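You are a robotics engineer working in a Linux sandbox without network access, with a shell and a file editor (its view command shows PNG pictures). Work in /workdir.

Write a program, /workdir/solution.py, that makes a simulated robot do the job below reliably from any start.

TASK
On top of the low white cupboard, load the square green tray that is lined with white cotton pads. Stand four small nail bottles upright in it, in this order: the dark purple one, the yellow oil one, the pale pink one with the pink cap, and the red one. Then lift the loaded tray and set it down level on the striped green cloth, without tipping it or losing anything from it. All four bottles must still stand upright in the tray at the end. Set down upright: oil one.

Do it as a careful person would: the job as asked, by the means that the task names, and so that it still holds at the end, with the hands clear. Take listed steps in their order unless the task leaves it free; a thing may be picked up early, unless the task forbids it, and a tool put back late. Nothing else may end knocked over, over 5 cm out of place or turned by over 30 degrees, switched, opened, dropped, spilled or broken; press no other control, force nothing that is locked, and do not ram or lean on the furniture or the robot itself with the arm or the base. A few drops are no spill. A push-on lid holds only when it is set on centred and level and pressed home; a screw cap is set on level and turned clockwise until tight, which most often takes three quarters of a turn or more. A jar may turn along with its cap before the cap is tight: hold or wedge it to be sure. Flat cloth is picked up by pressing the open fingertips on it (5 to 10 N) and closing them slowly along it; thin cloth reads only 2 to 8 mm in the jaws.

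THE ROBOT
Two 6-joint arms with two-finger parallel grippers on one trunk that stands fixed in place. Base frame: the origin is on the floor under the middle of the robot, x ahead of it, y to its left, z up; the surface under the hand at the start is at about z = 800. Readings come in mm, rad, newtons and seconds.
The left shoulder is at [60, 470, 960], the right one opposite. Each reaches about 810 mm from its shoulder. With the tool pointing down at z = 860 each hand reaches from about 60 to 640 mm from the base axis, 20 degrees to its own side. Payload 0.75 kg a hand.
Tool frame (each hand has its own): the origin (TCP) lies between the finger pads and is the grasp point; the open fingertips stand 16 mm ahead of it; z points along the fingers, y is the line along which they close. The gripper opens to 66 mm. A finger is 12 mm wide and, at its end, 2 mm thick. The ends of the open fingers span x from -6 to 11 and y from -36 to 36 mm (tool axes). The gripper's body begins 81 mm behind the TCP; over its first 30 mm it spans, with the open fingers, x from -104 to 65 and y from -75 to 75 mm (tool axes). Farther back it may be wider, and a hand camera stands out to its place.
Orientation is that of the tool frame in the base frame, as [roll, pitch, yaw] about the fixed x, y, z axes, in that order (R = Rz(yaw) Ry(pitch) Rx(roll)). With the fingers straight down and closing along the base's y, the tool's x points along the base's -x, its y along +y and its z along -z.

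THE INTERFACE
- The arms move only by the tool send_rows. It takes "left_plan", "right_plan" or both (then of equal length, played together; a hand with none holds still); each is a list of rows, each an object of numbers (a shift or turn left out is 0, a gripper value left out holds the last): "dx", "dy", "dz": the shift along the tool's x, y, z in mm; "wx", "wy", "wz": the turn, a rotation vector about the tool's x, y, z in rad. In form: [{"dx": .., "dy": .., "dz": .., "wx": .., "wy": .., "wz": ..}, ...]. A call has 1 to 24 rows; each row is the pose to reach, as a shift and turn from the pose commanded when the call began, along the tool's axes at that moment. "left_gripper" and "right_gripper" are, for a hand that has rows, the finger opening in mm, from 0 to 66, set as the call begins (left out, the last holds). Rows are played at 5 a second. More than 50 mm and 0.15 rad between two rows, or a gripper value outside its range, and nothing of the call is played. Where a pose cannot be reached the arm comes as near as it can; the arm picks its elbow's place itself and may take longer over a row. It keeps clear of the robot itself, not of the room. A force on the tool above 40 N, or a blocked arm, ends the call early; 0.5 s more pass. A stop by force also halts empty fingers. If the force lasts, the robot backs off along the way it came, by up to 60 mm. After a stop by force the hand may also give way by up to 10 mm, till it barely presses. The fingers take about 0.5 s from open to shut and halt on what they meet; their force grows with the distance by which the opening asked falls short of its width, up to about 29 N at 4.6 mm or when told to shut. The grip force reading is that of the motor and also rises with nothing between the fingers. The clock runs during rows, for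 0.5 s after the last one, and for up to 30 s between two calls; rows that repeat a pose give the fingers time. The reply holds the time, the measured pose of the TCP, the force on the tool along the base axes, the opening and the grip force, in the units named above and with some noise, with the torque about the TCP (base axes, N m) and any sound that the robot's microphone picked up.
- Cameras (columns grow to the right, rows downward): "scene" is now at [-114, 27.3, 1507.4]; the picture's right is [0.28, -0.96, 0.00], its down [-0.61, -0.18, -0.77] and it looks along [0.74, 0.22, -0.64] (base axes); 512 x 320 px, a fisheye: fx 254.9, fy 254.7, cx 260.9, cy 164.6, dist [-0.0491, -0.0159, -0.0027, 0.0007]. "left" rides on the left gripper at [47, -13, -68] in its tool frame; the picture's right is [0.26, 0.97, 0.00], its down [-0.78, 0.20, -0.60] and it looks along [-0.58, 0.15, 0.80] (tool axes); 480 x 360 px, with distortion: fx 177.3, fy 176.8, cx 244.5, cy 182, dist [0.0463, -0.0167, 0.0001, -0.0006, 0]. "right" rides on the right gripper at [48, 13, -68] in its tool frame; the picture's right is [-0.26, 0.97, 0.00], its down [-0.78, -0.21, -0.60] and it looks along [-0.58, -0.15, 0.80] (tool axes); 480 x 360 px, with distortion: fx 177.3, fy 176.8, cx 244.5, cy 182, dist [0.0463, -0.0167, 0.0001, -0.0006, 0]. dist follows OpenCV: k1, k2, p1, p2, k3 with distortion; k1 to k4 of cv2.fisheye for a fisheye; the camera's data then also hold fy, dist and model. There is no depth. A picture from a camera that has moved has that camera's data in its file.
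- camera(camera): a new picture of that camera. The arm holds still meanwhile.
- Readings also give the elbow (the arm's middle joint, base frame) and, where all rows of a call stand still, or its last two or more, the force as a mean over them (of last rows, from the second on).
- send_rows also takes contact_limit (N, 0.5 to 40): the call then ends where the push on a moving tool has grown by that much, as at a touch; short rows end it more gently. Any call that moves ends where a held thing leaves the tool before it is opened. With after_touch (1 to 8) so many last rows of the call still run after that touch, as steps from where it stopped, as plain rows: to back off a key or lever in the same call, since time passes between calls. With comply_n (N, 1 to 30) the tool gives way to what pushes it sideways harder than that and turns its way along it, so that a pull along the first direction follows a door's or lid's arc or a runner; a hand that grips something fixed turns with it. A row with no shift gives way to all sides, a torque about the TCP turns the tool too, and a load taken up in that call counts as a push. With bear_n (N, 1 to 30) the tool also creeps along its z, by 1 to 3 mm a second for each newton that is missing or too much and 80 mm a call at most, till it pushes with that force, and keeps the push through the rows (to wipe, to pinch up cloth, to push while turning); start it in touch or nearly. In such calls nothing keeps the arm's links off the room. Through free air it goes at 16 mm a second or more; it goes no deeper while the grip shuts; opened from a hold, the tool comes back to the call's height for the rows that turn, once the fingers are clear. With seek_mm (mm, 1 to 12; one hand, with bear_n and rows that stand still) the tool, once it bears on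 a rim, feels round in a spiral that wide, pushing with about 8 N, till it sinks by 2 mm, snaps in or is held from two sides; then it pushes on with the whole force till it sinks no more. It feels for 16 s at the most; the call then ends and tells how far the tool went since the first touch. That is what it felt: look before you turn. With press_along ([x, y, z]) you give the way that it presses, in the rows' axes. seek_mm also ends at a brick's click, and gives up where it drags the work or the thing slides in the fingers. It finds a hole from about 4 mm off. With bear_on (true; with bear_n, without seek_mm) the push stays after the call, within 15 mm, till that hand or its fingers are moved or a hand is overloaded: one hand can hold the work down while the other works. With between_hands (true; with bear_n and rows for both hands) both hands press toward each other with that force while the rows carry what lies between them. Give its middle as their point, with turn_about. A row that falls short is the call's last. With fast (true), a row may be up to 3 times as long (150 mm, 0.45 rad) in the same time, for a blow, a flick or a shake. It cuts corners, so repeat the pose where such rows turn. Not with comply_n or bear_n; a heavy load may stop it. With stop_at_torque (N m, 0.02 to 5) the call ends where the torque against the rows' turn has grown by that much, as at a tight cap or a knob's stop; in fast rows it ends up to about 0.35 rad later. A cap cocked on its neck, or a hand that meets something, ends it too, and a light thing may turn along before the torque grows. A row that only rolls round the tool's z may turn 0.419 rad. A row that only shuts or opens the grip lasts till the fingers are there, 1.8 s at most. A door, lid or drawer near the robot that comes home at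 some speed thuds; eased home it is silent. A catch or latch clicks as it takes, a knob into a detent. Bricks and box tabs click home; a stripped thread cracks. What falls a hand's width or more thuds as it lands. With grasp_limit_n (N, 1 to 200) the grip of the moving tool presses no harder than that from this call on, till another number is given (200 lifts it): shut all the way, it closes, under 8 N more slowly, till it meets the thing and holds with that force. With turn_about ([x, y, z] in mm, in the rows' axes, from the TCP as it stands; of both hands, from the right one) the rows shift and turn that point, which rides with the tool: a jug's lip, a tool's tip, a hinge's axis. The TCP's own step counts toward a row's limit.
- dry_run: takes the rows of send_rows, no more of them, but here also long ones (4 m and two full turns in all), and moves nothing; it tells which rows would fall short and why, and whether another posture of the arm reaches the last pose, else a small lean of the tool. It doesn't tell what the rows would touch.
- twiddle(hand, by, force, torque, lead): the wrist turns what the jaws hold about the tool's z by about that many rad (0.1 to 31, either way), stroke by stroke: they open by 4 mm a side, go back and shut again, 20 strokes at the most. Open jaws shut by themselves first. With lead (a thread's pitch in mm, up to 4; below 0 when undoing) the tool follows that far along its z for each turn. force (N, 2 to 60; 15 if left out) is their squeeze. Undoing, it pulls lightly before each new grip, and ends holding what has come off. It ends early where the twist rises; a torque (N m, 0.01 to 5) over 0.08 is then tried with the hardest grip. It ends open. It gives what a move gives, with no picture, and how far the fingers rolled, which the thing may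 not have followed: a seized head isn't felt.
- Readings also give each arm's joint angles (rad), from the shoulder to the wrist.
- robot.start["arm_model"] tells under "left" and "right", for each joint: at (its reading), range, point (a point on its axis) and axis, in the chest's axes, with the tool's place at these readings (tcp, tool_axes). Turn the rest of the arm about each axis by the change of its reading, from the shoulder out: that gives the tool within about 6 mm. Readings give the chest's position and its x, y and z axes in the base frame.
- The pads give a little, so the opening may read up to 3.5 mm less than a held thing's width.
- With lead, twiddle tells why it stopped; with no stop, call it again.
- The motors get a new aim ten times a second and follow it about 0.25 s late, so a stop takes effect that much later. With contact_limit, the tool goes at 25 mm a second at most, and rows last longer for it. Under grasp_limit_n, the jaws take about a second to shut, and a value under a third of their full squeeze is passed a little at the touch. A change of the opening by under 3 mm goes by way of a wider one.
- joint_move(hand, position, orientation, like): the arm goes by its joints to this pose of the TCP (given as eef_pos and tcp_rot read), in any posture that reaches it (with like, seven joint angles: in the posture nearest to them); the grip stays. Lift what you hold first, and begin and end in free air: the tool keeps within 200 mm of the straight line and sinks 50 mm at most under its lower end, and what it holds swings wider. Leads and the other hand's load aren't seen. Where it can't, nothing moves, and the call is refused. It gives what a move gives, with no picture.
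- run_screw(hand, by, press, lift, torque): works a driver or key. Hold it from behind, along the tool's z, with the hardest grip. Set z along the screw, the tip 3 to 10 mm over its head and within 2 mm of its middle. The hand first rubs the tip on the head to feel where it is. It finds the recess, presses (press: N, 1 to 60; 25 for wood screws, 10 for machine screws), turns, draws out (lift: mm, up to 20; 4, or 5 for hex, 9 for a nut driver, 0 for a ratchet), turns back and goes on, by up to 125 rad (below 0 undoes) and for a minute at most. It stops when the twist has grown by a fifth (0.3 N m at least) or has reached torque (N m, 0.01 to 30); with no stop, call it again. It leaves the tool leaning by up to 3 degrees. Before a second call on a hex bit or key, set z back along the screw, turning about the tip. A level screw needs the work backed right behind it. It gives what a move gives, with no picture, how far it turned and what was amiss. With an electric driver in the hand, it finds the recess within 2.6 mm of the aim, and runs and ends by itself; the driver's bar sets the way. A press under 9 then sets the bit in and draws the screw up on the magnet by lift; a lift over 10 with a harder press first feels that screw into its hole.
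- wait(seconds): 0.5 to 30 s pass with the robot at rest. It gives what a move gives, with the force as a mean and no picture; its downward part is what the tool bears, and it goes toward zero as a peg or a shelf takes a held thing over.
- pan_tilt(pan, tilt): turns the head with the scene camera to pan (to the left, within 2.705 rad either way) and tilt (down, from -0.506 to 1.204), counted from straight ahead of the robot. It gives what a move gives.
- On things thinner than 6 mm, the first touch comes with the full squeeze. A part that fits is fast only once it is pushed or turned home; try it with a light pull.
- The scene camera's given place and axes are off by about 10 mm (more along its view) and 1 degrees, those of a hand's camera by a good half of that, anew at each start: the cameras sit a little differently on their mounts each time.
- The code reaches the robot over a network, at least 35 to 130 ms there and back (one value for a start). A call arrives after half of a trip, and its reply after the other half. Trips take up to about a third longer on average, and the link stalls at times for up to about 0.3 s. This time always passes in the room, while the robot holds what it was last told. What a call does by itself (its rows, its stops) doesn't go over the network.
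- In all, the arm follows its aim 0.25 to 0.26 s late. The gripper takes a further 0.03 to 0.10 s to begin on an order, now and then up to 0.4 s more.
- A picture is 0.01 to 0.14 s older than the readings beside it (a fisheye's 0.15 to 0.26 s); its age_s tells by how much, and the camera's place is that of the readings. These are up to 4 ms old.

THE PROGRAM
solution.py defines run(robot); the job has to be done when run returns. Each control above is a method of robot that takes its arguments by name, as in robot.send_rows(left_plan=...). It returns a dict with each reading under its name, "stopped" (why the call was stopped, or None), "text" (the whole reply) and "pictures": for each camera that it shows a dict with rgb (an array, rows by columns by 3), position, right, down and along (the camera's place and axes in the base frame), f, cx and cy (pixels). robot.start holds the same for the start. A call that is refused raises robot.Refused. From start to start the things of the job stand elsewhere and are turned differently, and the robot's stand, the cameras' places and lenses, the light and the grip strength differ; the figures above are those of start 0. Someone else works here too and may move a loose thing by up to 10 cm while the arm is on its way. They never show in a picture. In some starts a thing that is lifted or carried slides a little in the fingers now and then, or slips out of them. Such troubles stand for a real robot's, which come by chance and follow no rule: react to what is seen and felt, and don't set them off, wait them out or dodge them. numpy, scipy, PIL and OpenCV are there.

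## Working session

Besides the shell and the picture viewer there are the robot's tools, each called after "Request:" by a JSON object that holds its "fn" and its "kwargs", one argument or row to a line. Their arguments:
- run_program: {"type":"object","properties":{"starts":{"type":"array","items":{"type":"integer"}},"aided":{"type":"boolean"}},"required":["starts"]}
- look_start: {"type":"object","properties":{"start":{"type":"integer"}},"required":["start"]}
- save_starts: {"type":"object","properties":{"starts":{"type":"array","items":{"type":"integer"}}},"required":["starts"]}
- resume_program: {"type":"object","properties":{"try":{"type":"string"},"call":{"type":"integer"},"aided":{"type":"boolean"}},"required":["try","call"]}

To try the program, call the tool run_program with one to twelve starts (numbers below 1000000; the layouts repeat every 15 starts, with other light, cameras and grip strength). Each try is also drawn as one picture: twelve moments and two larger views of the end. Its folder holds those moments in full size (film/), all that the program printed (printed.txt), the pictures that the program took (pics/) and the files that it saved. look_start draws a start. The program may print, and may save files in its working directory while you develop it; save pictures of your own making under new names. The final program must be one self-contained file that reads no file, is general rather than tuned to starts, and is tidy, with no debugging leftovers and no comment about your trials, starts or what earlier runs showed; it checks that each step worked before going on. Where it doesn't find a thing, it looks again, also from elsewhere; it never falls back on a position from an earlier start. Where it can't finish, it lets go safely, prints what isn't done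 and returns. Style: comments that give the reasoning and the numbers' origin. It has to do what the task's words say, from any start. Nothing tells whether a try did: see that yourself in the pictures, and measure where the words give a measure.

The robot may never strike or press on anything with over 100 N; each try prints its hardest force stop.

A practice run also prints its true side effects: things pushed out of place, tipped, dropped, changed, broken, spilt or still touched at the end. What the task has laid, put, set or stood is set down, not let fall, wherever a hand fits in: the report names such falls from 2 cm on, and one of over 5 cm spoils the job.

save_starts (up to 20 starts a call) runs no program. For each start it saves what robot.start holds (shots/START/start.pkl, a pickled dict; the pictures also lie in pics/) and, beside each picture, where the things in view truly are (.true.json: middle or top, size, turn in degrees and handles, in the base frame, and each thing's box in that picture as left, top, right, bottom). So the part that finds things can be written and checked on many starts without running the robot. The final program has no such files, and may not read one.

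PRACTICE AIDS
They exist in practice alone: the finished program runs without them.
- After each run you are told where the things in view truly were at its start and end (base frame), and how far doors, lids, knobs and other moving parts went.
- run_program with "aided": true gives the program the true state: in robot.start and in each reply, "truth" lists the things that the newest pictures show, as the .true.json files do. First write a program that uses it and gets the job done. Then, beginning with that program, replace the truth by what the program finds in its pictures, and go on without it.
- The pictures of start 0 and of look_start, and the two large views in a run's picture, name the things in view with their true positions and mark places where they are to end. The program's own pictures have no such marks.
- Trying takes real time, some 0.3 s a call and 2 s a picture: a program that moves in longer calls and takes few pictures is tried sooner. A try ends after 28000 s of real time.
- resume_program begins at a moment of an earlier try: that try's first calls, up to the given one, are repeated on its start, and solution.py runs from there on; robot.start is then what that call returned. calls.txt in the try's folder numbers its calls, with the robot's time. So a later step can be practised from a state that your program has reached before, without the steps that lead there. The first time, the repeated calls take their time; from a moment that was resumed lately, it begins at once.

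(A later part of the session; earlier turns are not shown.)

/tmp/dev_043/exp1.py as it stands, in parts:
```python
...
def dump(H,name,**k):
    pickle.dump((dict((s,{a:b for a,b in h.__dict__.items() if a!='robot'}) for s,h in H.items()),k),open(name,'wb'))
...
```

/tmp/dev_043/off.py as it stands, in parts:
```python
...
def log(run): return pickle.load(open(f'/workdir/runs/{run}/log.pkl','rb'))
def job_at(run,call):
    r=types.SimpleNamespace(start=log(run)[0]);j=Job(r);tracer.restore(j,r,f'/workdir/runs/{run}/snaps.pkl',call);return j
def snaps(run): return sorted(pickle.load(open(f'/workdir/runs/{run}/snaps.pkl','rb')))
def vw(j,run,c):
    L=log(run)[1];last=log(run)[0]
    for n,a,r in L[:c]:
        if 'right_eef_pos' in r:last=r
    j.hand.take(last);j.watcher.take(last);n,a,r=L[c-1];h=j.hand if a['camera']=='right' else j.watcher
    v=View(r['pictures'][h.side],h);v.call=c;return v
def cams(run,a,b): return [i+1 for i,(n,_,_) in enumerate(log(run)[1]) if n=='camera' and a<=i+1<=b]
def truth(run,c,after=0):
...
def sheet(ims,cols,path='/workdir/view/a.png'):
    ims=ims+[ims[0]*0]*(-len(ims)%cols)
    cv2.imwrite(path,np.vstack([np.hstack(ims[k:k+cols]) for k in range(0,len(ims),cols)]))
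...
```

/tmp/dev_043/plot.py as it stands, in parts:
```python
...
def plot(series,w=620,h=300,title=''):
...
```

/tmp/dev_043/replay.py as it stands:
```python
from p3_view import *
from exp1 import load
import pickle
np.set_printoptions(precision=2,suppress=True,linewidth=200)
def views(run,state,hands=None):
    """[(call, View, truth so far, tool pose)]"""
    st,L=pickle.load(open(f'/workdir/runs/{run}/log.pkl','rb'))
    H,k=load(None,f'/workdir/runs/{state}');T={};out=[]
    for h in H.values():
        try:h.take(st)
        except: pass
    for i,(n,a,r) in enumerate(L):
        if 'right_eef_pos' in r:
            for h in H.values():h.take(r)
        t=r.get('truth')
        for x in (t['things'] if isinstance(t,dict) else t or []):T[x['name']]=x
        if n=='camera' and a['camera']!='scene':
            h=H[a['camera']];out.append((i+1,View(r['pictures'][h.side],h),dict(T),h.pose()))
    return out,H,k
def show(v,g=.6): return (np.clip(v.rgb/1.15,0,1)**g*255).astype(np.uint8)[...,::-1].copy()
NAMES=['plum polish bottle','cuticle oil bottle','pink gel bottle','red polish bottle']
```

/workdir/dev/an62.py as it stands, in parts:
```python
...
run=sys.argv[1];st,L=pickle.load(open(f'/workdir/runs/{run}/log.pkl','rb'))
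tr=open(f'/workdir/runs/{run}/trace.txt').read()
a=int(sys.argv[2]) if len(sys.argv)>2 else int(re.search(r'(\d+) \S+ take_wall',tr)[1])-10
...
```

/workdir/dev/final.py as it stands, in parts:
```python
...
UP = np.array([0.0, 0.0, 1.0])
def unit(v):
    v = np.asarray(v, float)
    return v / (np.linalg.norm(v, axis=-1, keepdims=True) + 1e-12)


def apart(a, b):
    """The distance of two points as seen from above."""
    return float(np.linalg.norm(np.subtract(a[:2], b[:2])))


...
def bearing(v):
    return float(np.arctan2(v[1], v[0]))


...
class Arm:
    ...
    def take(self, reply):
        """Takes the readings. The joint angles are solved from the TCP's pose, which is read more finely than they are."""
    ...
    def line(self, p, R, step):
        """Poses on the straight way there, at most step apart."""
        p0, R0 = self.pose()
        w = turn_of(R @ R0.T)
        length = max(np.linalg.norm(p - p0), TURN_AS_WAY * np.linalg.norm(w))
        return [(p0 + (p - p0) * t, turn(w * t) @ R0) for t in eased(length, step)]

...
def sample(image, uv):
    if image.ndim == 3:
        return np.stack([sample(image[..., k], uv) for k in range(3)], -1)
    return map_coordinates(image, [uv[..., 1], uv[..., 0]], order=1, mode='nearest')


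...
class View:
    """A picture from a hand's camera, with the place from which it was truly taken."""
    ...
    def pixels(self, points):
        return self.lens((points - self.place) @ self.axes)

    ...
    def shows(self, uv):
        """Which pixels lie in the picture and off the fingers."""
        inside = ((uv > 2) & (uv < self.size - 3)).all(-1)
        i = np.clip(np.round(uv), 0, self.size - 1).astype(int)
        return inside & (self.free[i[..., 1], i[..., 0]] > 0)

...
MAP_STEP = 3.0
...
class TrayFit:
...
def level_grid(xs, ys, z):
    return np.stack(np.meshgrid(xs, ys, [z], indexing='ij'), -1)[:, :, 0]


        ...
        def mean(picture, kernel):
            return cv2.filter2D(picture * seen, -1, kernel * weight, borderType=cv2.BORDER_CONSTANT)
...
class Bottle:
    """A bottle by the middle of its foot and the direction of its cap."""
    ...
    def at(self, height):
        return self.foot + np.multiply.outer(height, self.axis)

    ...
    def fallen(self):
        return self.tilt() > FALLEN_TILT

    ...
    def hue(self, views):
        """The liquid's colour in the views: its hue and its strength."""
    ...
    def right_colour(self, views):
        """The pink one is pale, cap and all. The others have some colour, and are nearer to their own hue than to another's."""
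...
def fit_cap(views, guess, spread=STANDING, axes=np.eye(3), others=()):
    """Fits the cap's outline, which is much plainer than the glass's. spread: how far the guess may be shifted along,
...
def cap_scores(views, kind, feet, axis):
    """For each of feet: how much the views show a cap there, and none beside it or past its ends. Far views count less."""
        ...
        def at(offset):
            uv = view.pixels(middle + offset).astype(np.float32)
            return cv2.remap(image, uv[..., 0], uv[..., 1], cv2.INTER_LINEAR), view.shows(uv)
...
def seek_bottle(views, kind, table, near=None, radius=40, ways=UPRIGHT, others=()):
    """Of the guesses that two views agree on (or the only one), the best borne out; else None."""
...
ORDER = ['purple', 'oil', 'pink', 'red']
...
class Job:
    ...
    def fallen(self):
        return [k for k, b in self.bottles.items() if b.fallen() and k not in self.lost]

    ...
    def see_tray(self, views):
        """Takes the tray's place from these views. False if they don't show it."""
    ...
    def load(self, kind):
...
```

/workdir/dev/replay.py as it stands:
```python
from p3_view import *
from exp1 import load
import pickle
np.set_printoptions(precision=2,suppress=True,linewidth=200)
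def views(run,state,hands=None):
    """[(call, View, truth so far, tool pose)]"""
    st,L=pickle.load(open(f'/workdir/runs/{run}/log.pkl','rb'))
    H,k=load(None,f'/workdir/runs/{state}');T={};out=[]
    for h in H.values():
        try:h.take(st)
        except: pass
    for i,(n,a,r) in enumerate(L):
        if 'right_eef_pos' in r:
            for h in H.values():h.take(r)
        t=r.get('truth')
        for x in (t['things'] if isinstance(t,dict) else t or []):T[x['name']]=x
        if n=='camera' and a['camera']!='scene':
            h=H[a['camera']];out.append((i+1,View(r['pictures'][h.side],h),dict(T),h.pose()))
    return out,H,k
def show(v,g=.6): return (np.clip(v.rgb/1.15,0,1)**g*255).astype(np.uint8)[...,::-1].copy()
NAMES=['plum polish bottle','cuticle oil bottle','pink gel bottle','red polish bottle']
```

View /workdir/view/a.png

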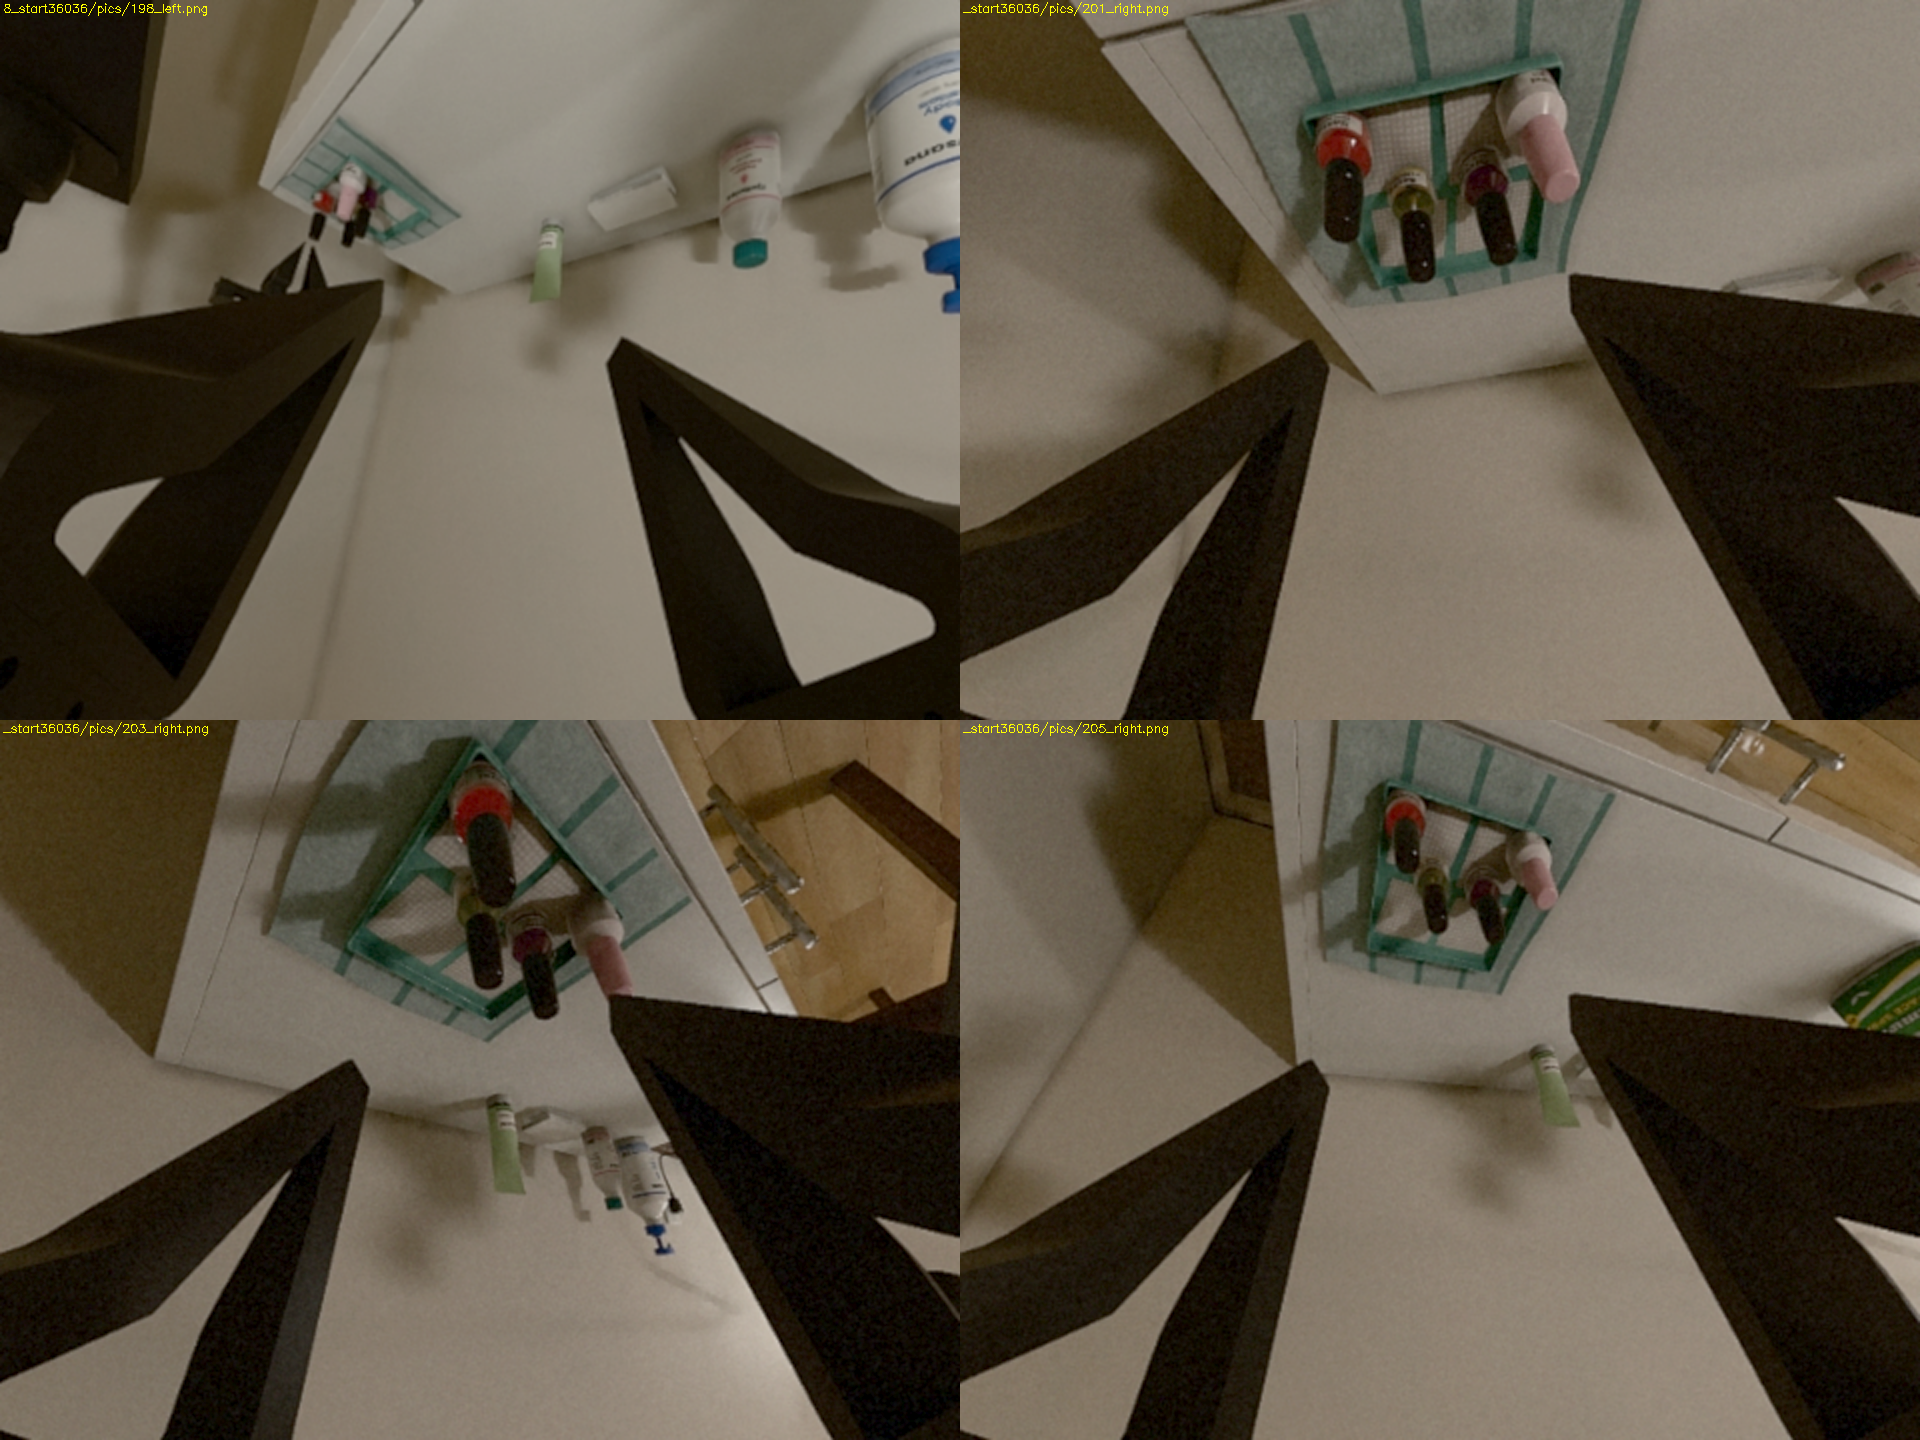

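```bash
cd /workdir/dev; cat > an63.py <<'E'
from off import *
import json
run='049_start36036'
print(snaps(run)[-6:])
j=job_at(run,snaps(run)[-1])
def view(n,side,width=66):
    d=json.load(open(f'/workdir/runs/048_start36036/pics/{n}_{side}.json'))
    d['rgb']=cv2.imread(f'/workdir/runs/048_start36036/pics/{n}_{side}.png')[...,::-1]
    h=j.hand if side=='right' else j.watcher
    h.width=width
    v=View(d,h);v.call=n;return v
last=log(run)[0]
for n,a,r in log(run)[1]:
    if 'right_eef_pos' in r:last=r
j.hand.take(last);j.watcher.take(last)
V=[view(198,'left'),view(201,'right'),view(203,'right'),view(205,'right')]
if __name__=='__main__':
  print(j.see_tray(V[1:3]),j.tray[0],np.degrees(bearing(j.tray[1][:,0])))
  for k in ORDER:
    for vs in (V[:3],V[1:3],V[1:4]):
        b=seek_bottle(vs,k,j.table)
        print(k,len(vs),b and b.foot, b and (b.foot-j.tray[0])@j.tray[1])
  for k in ORDER:
    grid=level_grid(*(c+np.arange(-70,71,MAP_STEP) for c in j.tray[0][:2]),j.table)
    sc=cap_scores(V[:3],k,grid,UP)
    pk=(sc==cv2.dilate(sc,np.ones((7,7),np.uint8)))&(sc>.12)
    for s,f in sorted(zip(sc[pk],grid[pk]),key=lambda g:-g[0])[:6]:
        g=Bottle(k,f);b,ag=fit_cap(V[:3],g)
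        print(k,round(s,2),f,np.array(g.hue(V[:3])),g.right_colour(V[:3]),'->',b.foot,[v.call for v in ag],np.array(b.hue(ag)),b.right_colour(ag) if ag else None,round(b.support,1))
E
python3 an63.py
```

```text
[587, 588, 589, 590, 605, 607]
True [ 416.3  -254.45  805.04] 89.72871709611445
purple 3 None None
purple 2 None None
purple 3 None None
oil 3 [ 404.23 -275.46  804.98] [-21.07  11.97  -0.06]
oil 2 [ 404.38 -275.44  804.78] [-21.05  11.82  -0.26]
oil 3 [ 404.61 -275.65  804.68] [-21.26  11.59  -0.36]
pink 3 [ 367.74 -207.36  806.22] [46.86 48.79  1.18]
pink 2 [ 367.5  -207.32  805.48] [46.9  49.03  0.44]
pink 3 [ 367.93 -207.9   805.33] [46.31 48.6   0.29]
red 3 [ 401.11 -230.63  805.26] [23.74 15.3   0.22]
red 2 [ 401.95 -230.2   804.88] [24.17 14.47 -0.16]
red 3 [ 401.43 -230.59  804.81] [23.78 14.99 -0.23]
purple 0.52 [ 370.3  -306.45  800.04] [-0.11  0.32] False -> [ 368.54 -303.68  803.38] [201, 203] [-0.08  0.61] False 39.8
purple 0.5 [ 409.3  -273.45  800.04] [-1.27  0.17] False -> [ 404.7  -275.04  804.  ] [201, 203] [-1.41  0.3 ] False 46.6
purple 0.43 [ 403.3  -228.45  800.04] [0.1  0.28] False -> [ 402.46 -230.13  804.14] [201, 203] [0.01 0.32] False 47.9
purple 0.17 [ 421.3  -255.45  800.04] [-1.24  0.09] False -> [ 422.46 -253.69  800.08] [203] [-1.36  0.15] False 12.5
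purple 0.17 [ 391.3  -273.45  800.04] [-0.24  0.05] False -> [ 393.03 -273.55  800.08] [201] [-1.3   0.08] False 15.5
purple 0.14 [ 352.3  -234.45  800.04] [-3.    0.07] False -> [ 352.56 -236.36  799.23] [] [0. 0.] None 0.0
oil 0.52 [ 370.3  -306.45  800.04] [-0.11  0.32] False -> [ 368.54 -303.68  803.38] [201, 203] [-0.08  0.61] False 39.8
oil 0.5 [ 409.3  -273.45  800.04] [-1.27  0.17] True -> [ 404.7  -275.04  804.  ] [201, 203] [-1.41  0.3 ] True 46.6
oil 0.43 [ 403.3  -228.45  800.04] [0.1  0.28] False -> [ 402.46 -230.13  804.14] [201, 203] [0.01 0.32] False 47.9
oil 0.17 [ 421.3  -255.45  800.04] [-1.24  0.09] True -> [ 422.46 -253.69  800.08] [203] [-1.36  0.15] True 12.5
oil 0.17 [ 391.3  -273.45  800.04] [-0.24  0.05] False -> [ 393.03 -273.55  800.08] [201] [-1.3   0.08] True 15.5
oil 0.14 [ 352.3  -234.45  800.04] [-3.    0.07] False -> [ 352.56 -236.36  799.23] [] [0. 0.] None 0.0
pink 0.41 [ 373.3  -204.45  800.04] [0.76 0.01] True -> [ 368.25 -205.66  804.62] [201, 203] [0.21 0.02] True 38.5
pink 0.2 [ 373.3  -309.45  800.04] [-0.17  0.41] False -> [ 368.56 -303.62  803.13] [198, 201, 203] [-0.09  0.47] False 58.9
pink 0.17 [ 406.3  -273.45  800.04] [-1.07  0.14] False -> [ 404.73 -275.03  803.82] [201, 203] [-1.41  0.3 ] False 46.2
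pink 0.16 [ 400.3  -228.45  800.04] [0.08 0.18] False -> [ 402.34 -230.24  803.56] [198, 201, 203] [0.08 0.31] False 57.4
pink 0.14 [ 385.3  -282.45  800.04] [-0.17  0.05] True -> [ 384.1  -282.9   799.88] [] [0. 0.] None 0.0
pink 0.12 [ 355.3  -297.45  800.04] [-0.93  0.03] True -> [ 356.21 -298.2   800.23] [] [0. 0.] None 0.0
red 0.52 [ 370.3  -306.45  800.04] [-0.11  0.32] True -> [ 368.54 -303.68  803.38] [201, 203] [-0.08  0.61] True 39.8
red 0.5 [ 409.3  -273.45  800.04] [-1.27  0.17] False -> [ 404.7  -275.04  804.  ] [201, 203] [-1.41  0.3 ] False 46.6
red 0.43 [ 403.3  -228.45  800.04] [0.1  0.28] True -> [ 402.46 -230.13  804.14] [201, 203] [0.01 0.32] True 47.9
red 0.17 [ 421.3  -255.45  800.04] [-1.24  0.09] False -> [ 422.46 -253.69  800.08] [203] [-1.36  0.15] False 12.5
red 0.17 [ 391.3  -273.45  800.04] [-0.24  0.05] True -> [ 393.03 -273.55  800.08] [201] [-1.3   0.08] False 15.5
red 0.14 [ 352.3  -234.45  800.04] [-3.    0.07] False -> [ 352.56 -236.36  799.23] [] [0. 0.] None 0.0
```

```bash
cd /workdir/dev; cat > an64.py <<'E'
from an63 import *
B=dict(purple=[402.46,-230.13,804.14],red=[368.54,-303.68,803.38],oil=[404.7,-275.04,804.])
ims=[]
for k,f in B.items():
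    b=Bottle(k,f)
    for v in V[1:]:
        side = unit(np.cross(b.axis, v.place - b.foot));near=np.cross(side,b.axis)
        arc = [11 * (np.cos(a) * near + np.sin(a) * side) for a in np.linspace(-1.1, 1.1, 5)]
        pts=b.at(np.array([21.0, 24.0, 27.0]))[:, None] + arc
        uv=v.pixels(pts).reshape(-1,2);c=uv.mean(0).astype(int)
        print(k,v.call,np.array(b.hue([v])),sample(v.rgb,uv).mean(0))
        im=(np.clip(v.rgb[...,::-1],0,1)**.6*255).astype(np.uint8)
        im=cv2.resize(im[max(c[1]-30,0):max(c[1]-30,0)+60,c[0]-30:c[0]+30],None,fx=6,fy=6,interpolation=cv2.INTER_CUBIC)
        for u in uv: cv2.circle(im,tuple(((u-[c[0]-30,max(c[1]-30,0)]+.5)*6).astype(int).tolist()),2,(0,255,0),-1)
        ims.append(im)
sheet(ims,3)
E
python3 an64.py; ls /workdir/runs | wc -l; ls /workdir/runs/*/snaps.pkl | wc -l; cat reg_seek.py
```

```text
[587, 588, 589, 590, 605, 607]
purple 201 [0.01 0.3 ] [0.22 0.08 0.08]
purple 203 [0.02 0.35] [0.22 0.06 0.07]
purple 205 [-0.1   0.34] [0.19 0.06 0.04]
red 201 [-0.1   0.52] [0.64 0.14 0.09]
red 203 [-0.07  0.72] [0.63 0.05 0.02]
red 205 [-0.12  0.62] [0.56 0.09 0.03]
oil 201 [-1.46  0.33] [0.21 0.19 0.02]
oil 203 [-1.35  0.28] [0.18 0.15 0.03]
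oil 205 [-1.46  0.29] [0.23 0.21 0.05]
121
55
"""standing search on the start views, on single hover views and with the bottle's kind absent"""
from replay import *
from p6_job import *
import sys,glob,re
for d in sorted(sum([glob.glob(f'/workdir/runs/{a}*') for a in sys.argv[1:]],[])):
    run=d.split('/')[-1];m=re.findall(r'(\d+) \S+ get_ready miss',open(d+'/trace.txt').read())
    if not m:continue
    V,H,k=views(run,run+'/state.pkl');c0=int(m[-1]);A=[x for x in V if c0-29<=x[0]<=c0];T=A[-1][2];z=k['table'];out=[]
    for vs in([x[1] for x in A],[x[1] for x in A[:3]]):
      for kind,nm in zip(ORDER,NAMES):
        b=seek_bottle(vs,kind,z);out.append('%.0f'%apart(b.foot,T[nm]['centre']) if b else '-')
      out.append('|')
    vs=[x for x in V if x[1].hand.side=='right'][-3:];T=V[-1][2]
    for kind,nm in zip(ORDER,NAMES):
        b=seek_bottle([x[1] for x in vs],kind,z);out.append('%.0f'%apart(b.foot,T[nm]['centre']) if b else '-')
    print(run,*out)
```

View /workdir/view/a.png

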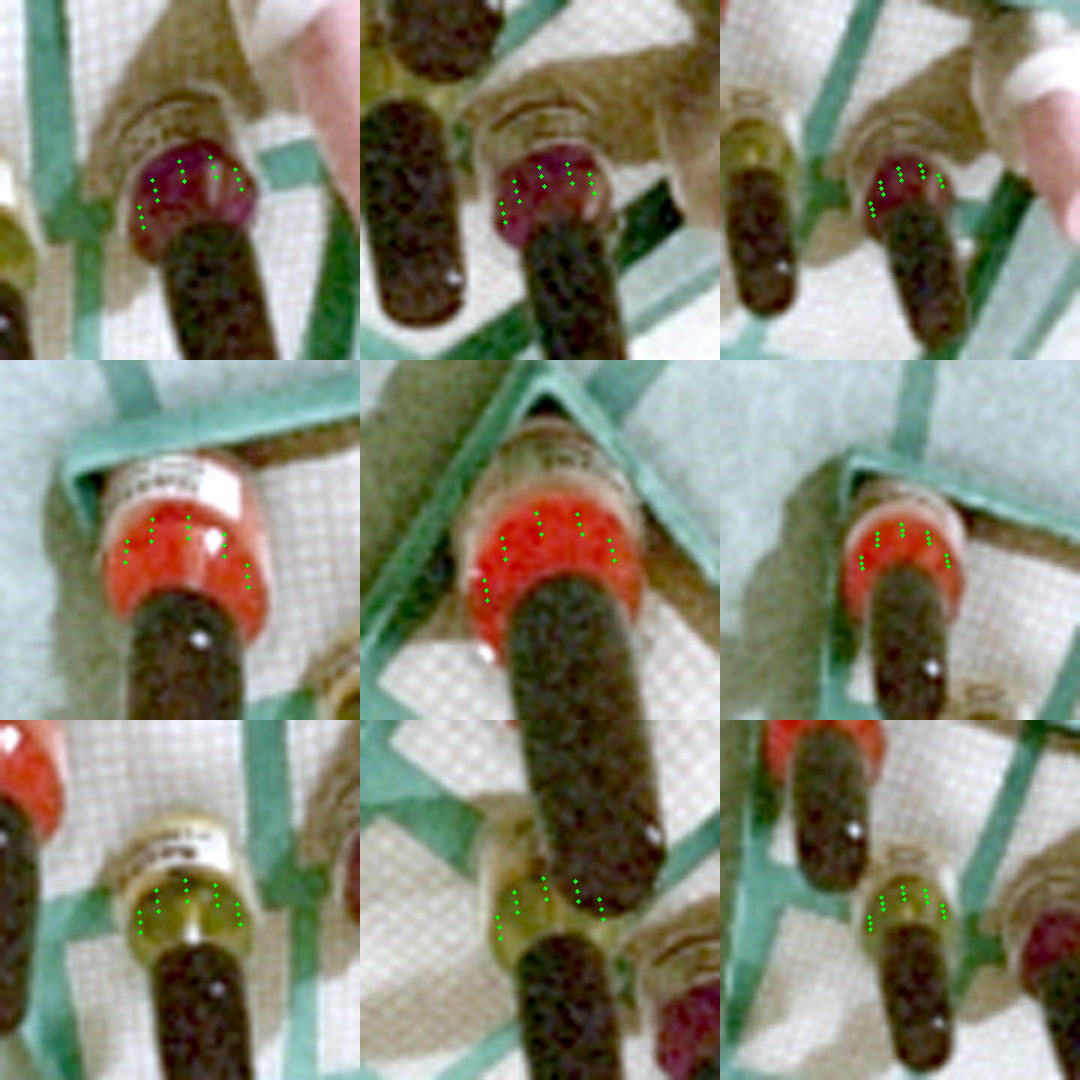

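```bash
cd /workdir/dev; cat tracer.py | head -120; cat replay.py | head -60; ls /workdir/runs | tr '\n' ' '; nproc
```

```text
"""dev wrapper: prints what Job does next to the truth"""
from p6_job import *
import p6_job,pickle,traceback
from spy import Spy
N=dict(purple='plum polish bottle',oil='cuticle oil bottle',pink='pink gel bottle',red='red polish bottle',tray='cotton pad tray',cloth='small terry cloth')
def f(x):
    if isinstance(x,np.ndarray): return '('+','.join('%.1f'%v for v in x)+')'
    return '%.1f'%x if isinstance(x,(float,np.floating)) else str(x)
LOG=open('trace.txt','w')
def say(*a): LOG.write(' '.join(map(f,a))+'\n');LOG.flush()
def foot(t,k):
    return np.array(t['centre'])-[0,0,23 if k in ORDER else 6 if k=='tray' else 3]
def snap(job):
    return pickle.dumps(({h.side:{k:v for k,v in h.__dict__.items() if k not in('robot','reply')} for h in(job.hand,job.watcher)},{k:v for k,v in job.__dict__.items() if k not in('hand','watcher','fit') and not callable(v)}))
def restore(job,robot,path,call):
    S=pickle.load(open(path,'rb'));H,k=pickle.loads(S[call])
    for h in(job.hand,job.watcher):h.__dict__.update(H[h.side])
    job.__dict__.update({a:b for a,b in k.items() if a in job.__dict__})
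    if job.pinch and not hasattr(job.pinch,'width'):job.pinch.width=job.hand.width
    if job.ready and job.first is None:   # an older snapshot
        k0=pickle.loads(S[min(S)])[1];now=job.bottles,job.tray;job.bottles,job.tray=k0['bottles'],k0['tray']
        if job.bottles['purple'].foot[0]<job.cloth[0][0]+100 or job.loaded('purple'):
            job.bottles={k:Bottle(k,job.cloth[0]+d) for k,d in zip(ORDER,([118,162,0],[118,262,0],[73,352,0],[-37,362,0]))}
        yaw=bearing(job.tray[1][:,0]);job.square=yaw+np.clip(wrap(bearing(job.cloth[1][:,0])-yaw,np.pi/2),-MOST_TURN,MOST_TURN)
        job.mark_out();job.bottles,job.tray=now
SAGS=[0];_sag=Pinch.sag
def sag(self,v):
    r=_sag(self,v);SAGS.append(np.degrees(r));return r
Pinch.sag=sag
def run(robot,resume=None,todo=None):
    robot=Spy(robot);T=robot.T;S={}
    if resume:
        robot.start=pickle.load(open(f'/workdir/runs/{resume[0]}/log.pkl','rb'))[0]
    job=Job(robot)
    if resume: restore(job,robot,f'/workdir/runs/{resume[0]}/snaps.pkl',resume[1])
    def clock():return next((r['clock'] for n,a,r in robot.log[::-1] if 'clock' in r),0)
    def tr(k):
        t=T.get(N[k]);return '' if not t else f"true {f(foot(t,k))} tilt {t.get('tilt')} yaw {t.get('yaw')}"
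    def wrapm(name,after):
        m=getattr(job,name,None)
        if m is None:return
        def g(*a,**k):
            try:r=m(*a,**k)
            except Mishap as e:
                if not hasattr(e,'said'):say(len(robot.log),name,'MISHAP',str(e)[:200]);e.said=1
                raise
            S[len(robot.log)]=snap(job)
            if after:say(len(robot.log),'%.0fs'%clock(),name,*after(r,*a))
            return r
        setattr(job,name,g)
    def err(k,p): return p-foot(T[N[k]],k)-(job.table-800)*UP if N[k] in T else p
    def world():
        h=job.held;p,R=job.hand.pose();b=Bottle(h.kind,p+R@h.foot,R@h.axis);return [h.kind,'tool',h.foot,'err',err(h.kind,b.foot),'tilt',np.degrees(b.tilt()),tr(h.kind),'w',job.hand.width]
    def every():return ['tray',err('tray',job.tray[0]),'cloth',err('cloth',job.cloth[0])]+[err(k,job.bottles[k].foot) for k in ORDER]
    wrapm('get_ready',lambda r:['z',job.table]+every()+[np.degrees(job.hand.offset)])
    wrapm('survey',lambda r:every()+[job.stood,job.fallen(),job.lost,tr('tray')])
    wrapm('pick',lambda r,k:world());wrapm('in_hand',lambda r:world())
    wrapm('load',lambda r,k:[k,'in tray',(job.bottles[k].foot-job.tray[0])@job.tray[1],'err',err(k,job.bottles[k].foot),tr(k),'tray',err('tray',job.tray[0]),tr('tray')])
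    wrapm('take_wall',lambda r,*a:['tip',job.hand.pose()[0]+job.hand.pose()[1]@FINGER_END-job.table*UP,job.hand.width,job.hand.squeeze,tr('tray')])
    wrapm('check_pinch',lambda r,*a:['tip',job.hand.pose()[0]+job.hand.pose()[1]@FINGER_END-job.table*UP,job.hand.width,job.hand.squeeze,tr('tray'),[T[N[k]]['tilt'] for k in ORDER if N[k] in T],'sag',SAGS[-1]])
    wrapm('see_tray',lambda r,v:[r,len(v),err('tray',job.tray[0])]);wrapm('free_hand',lambda r:[]);wrapm('carry_tray',None);wrapm('set_down',None);wrapm('carry',None);wrapm('right_up',None);wrapm('make_way',None);wrapm('move_fallen',lambda r,k:[k,r,job.bottles[k].at(23),job.bottles[k].axis*100,tr(k)]);wrapm('take_fallen',lambda r,*a:world());wrapm('put_down',None)
    try: todo(job) if todo else job.do();say('RESULT',job.left_to_do(),job.upset)
    except Exception as e:
        say(traceback.format_exc());print(repr(e))
    for i,(n,a,r) in enumerate(robot.log):
        if r.get('stopped'):say('STOP',i+1,r['stopped'][:150])
    open('state.pkl','wb').write(snap(job));pickle.dump(S,open('snaps.pkl','wb'))
    robot.save()
from p3_view import *
from exp1 import load
import pickle
np.set_printoptions(precision=2,suppress=True,linewidth=200)
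def views(run,state,hands=None):
    """[(call, View, truth so far, tool pose)]"""
    st,L=pickle.load(open(f'/workdir/runs/{run}/log.pkl','rb'))
    H,k=load(None,f'/workdir/runs/{state}');T={};out=[]
    for h in H.values():
        try:h.take(st)
        except: pass
    for i,(n,a,r) in enumerate(L):
        if 'right_eef_pos' in r:
            for h in H.values():h.take(r)
        t=r.get('truth')
        for x in (t['things'] if isinstance(t,dict) else t or []):T[x['name']]=x
        if n=='camera' and a['camera']!='scene':
            h=H[a['camera']];out.append((i+1,View(r['pictures'][h.side],h),dict(T),h.pose()))
    return out,H,k
def show(v,g=.6): return (np.clip(v.rgb/1.15,0,1)**g*255).astype(np.uint8)[...,::-1].copy()
NAMES=['plum polish bottle','cuticle oil bottle','pink gel bottle','red polish bottle']
002_start7 003_start0 004_start1 004_start2 004_start3 004_start4 004_start5 004_start8 005_start0 006_start0 007_start2 008_start0 009_start0 010_start0 011_start0 012_start1 013_start2 013_start3 014_start10 014_start11 014_start4 014_start5 014_start6 014_start7 014_start8 014_start9 015_start5 016_start5 017_start12 017_start13 017_start14 017_start15 017_start16 017_start17 017_start19 017_start20 017_start21 018_start14 018_start15 018_start17 019_start15 020_start17 021_start17 022_start17 023_start17 024_start17 025_start17 026_start17 027_start15 028_start22 028_start23 029_start1001 029_start10010 029_start2002 029_start3003 029_start4004 029_start5005 029_start6006 029_start7007 029_start8008 029_start9009 030_start10010 031_start10010 032_start10010 033_start10010 033_start9009 034_start10010 035_start10010 036_start10010 037_start24 037_start25 037_start26 037_start28 038_start2002 038_start7007 039_start22 039_start26 039_start27 039_start7007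 040_start26 041_start26 042_start26 043_start11011 043_start12012 043_start13013 043_start14014 043_start15015 043_start17017 043_start18018 043_start19019 043_start20020 044_start18018 045_start11011 045_start18018 045_start9009 046_start11011 047_start21021 047_start22022 047_start23023 047_start24024 047_start25025 047_start26026 047_start27027 047_start28028 047_start29029 047_start30030 047_start31031 048_start32032 048_start33033 048_start34034 048_start35035 048_start36036 048_start37037 048_start38038 048_start39039 048_start40040 048_start41041 048_start42042 048_start43043 049_start36036 049_start43043 2
```

```bash
cd /workdir/dev; cat > an65.py <<'E'
"""colour of the liquids in all logged views, at the true places"""
from off import *
import glob,os
def colour(b,view):
    side = unit(np.cross(b.axis, view.place - b.foot));near = np.cross(side, b.axis)
    if b.fallen(): points = b.at(np.arange(4.0, 25, 4))[:, None] + np.outer([-9, -3, 3, 9], side)
    else:
        arc = [11 * (np.cos(a) * near + np.sin(a) * side) for a in np.linspace(-1.1, 1.1, 5)]
        points = b.at(np.array([21.0, 24.0, 27.0]))[:, None] + arc
    uv = view.pixels(points).reshape(-1, 2);uv = uv[view.shows(uv)]
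    return sample(view.rgb, uv)
out=[]
for d in sorted(glob.glob('/workdir/runs/*/snaps.pkl'))[int(sys.argv[1])::2]:
    run=d.split('/')[-2]
    try:
        S=pickle.load(open(d,'rb'));tr=open(f'/workdir/runs/{run}/trace.txt').read().splitlines()
        marks=[(int(l.split()[0]),l.split()[2]) for l in tr if len(l.split())>2 and l.split()[2] in('get_ready','survey')]
        for c,what in marks:
            j=job_at(run,c);cs=cams(run,c-(29 if what=='get_ready' else 7),c)
            V=[vw(j,run,x) for x in cs];T=truth(run,c)
            for k,b in j.bottles.items():
                if k in j.lost or k not in T or apart(b.at(40),T[k].at(40))>22:continue
                out.append((run,c,what,k,b.fallen(),[(v.hand.side,np.linalg.norm(v.place-b.foot),colour(b,v)) for v in V]))
    except Exception as e: print(run,repr(e)[:100])
    log.cache_clear()
pickle.dump(out,open(f'/workdir/view/col{sys.argv[1]}.pkl','wb'))
E
(time python3 an65.py 0) > /tmp/a0 2>&1 & (time python3 an65.py 1) > /tmp/a1 2>&1; wait; cat /tmp/a0 /tmp/a1
```

```text
017_start21 KeyError('purple')

real	0m9.833s
user	0m8.793s
sys	0m0.708s

real	0m10.907s
user	0m9.565s
sys	0m0.936s
```

```bash
cd /workdir/dev; cat > an66.py <<'E'
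import pickle,numpy as np
import matplotlib;matplotlib.use('Agg');import matplotlib.pyplot as P
D=sum([pickle.load(open(f'/workdir/view/col{k}.pkl','rb')) for k in(0,1)],[])
C=dict(purple='m',oil='y',pink='c',red='r')
f,A=P.subplots(2,2,figsize=(16,12))
for run,c,what,k,fallen,vs in D:
    allp=np.vstack([x[2] for x in vs])
    if not len(allp):continue
    r,g,b=allp.mean(0);m='x' if fallen else 'o' if what=='get_ready' else '^'
    A[0,0].plot(r-g,b-g,m,c=C[k],ms=4);A[0,1].plot(np.arctan2(b-g,r-g),r,m,c=C[k],ms=4)
    for side,dist,p in vs:
        if len(p)>=10 and dist<400:
            r,g,b=p.mean(0);A[1,0].plot(r-g,b-g,m,c=C[k],ms=3);A[1,1].plot(np.arctan2(b-g,r-g),r,m,c=C[k],ms=3)
for a in A.flat:a.grid()
A[0,0].set_title('pooled r-g,b-g');A[0,1].set_title('pooled hue, r');A[1,0].set_title('single')
P.tight_layout();P.savefig('/workdir/view/a.png',dpi=90)
print(len(D))
E
python3 an66.py || cat plot.py
```

```text
import cv2,numpy as np
def plot(series,w=620,h=300,title=''):
    im=np.full((h,w,3),255,np.uint8);X=np.concatenate([s[0] for s in series]);Y=np.concatenate([s[1] for s in series])
    x0,x1,y0,y1=X.min(),X.max(),Y.min(),Y.max()
    f=lambda x,y:(int(40+(x-x0)/(x1-x0+1e-9)*(w-50)),int(h-20-(y-y0)/(y1-y0+1e-9)*(h-40)))
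    for y in np.linspace(y0,y1,5):cv2.line(im,f(x0,y),f(x1,y),(225,)*3);cv2.putText(im,'%.2f'%y,(0,f(0,y)[1]),0,.35,(0,0,0))
    for x in np.linspace(x0,x1,5):cv2.putText(im,'%.1f'%x,(f(x,0)[0]-15,h-4),0,.35,(0,0,0))
    for (x,y),c in zip(series,[(200,0,0),(0,0,220),(0,150,0),(0,0,0),(200,0,200)]*5):
        P=[f(a,b) for a,b in zip(x,y)];cv2.polylines(im,[np.array(P)],False,c,1,cv2.LINE_AA)
        for p in P:cv2.circle(im,p,2,c,-1)
    cv2.putText(im,title,(50,12),0,.45,(0,0,0));return imTraceback (most recent call last):
  File "/workdir/dev/an66.py", line 2, in <module>
    import matplotlib;matplotlib.use('Agg');import matplotlib.pyplot as P
    ^^^^^^^^^^^^^^^^^
ModuleNotFoundError: No module named 'matplotlib'
```

```bash
cd /workdir/dev; cat > scat.py <<'E'
import cv2,numpy as np
def scatter(pts,xr,yr,title='',w=700,h=520):
    im=np.full((h,w,3),255,np.uint8)
    f=lambda x,y:(int(45+(x-xr[0])/(xr[1]-xr[0])*(w-55)),int(h-20-(y-yr[0])/(yr[1]-yr[0])*(h-40)))
    for y in np.linspace(*yr,9):cv2.line(im,f(xr[0],y),f(xr[1],y),(225,)*3);cv2.putText(im,'%.2f'%y,(0,f(0,y)[1]),0,.4,(0,0,0))
    for x in np.linspace(*xr,9):cv2.line(im,f(x,yr[0]),f(x,yr[1]),(225,)*3);cv2.putText(im,'%.2f'%x,(f(x,0)[0]-15,h-4),0,.4,(0,0,0))
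    for x,y,c,m in pts:
        if np.isfinite(x+y):cv2.drawMarker(im,f(x,y),c,{'x':1,'o':4,'^':5}[m],6,1)
    cv2.putText(im,title,(50,14),0,.5,(0,0,0));return im
COLS=dict(purple=(200,0,160),oil=(0,170,170),pink=(220,160,0),red=(0,0,255))
E
cat > an66.py <<'E'
import pickle,numpy as np
from scat import *
D=sum([pickle.load(open(f'/workdir/view/col{k}.pkl','rb')) for k in(0,1)],[])
A=[[],[],[],[]]
for run,c,what,k,fallen,vs in D:
    allp=np.vstack([x[2] for x in vs])
    if not len(allp):continue
    r,g,b=allp.mean(0);m='x' if fallen else 'o' if what=='get_ready' else '^'
    A[0].append((r-g,b-g,COLS[k],m));A[1].append((np.arctan2(b-g,r-g),r,COLS[k],m))
    for side,dist,p in vs:
        if len(p)>=10 and dist<400:
            r,g,b=p.mean(0);A[2].append((r-g,b-g,COLS[k],m));A[3].append((np.arctan2(b-g,r-g),r,COLS[k],m))
I=[scatter(A[0],(-.1,.7),(-.25,.15),'pooled r-g,b-g'),scatter(A[1],(-2,2),(0,1.2),'pooled hue,r'),scatter(A[2],(-.1,.7),(-.25,.15),'single r-g,b-g'),scatter(A[3],(-2,2),(0,1.2),'single hue,r')]
cv2.imwrite('/workdir/view/a.png',np.vstack([np.hstack(I[:2]),np.hstack(I[2:])]))
print(len(D))
E
python3 an66.py
```

```text
826
```

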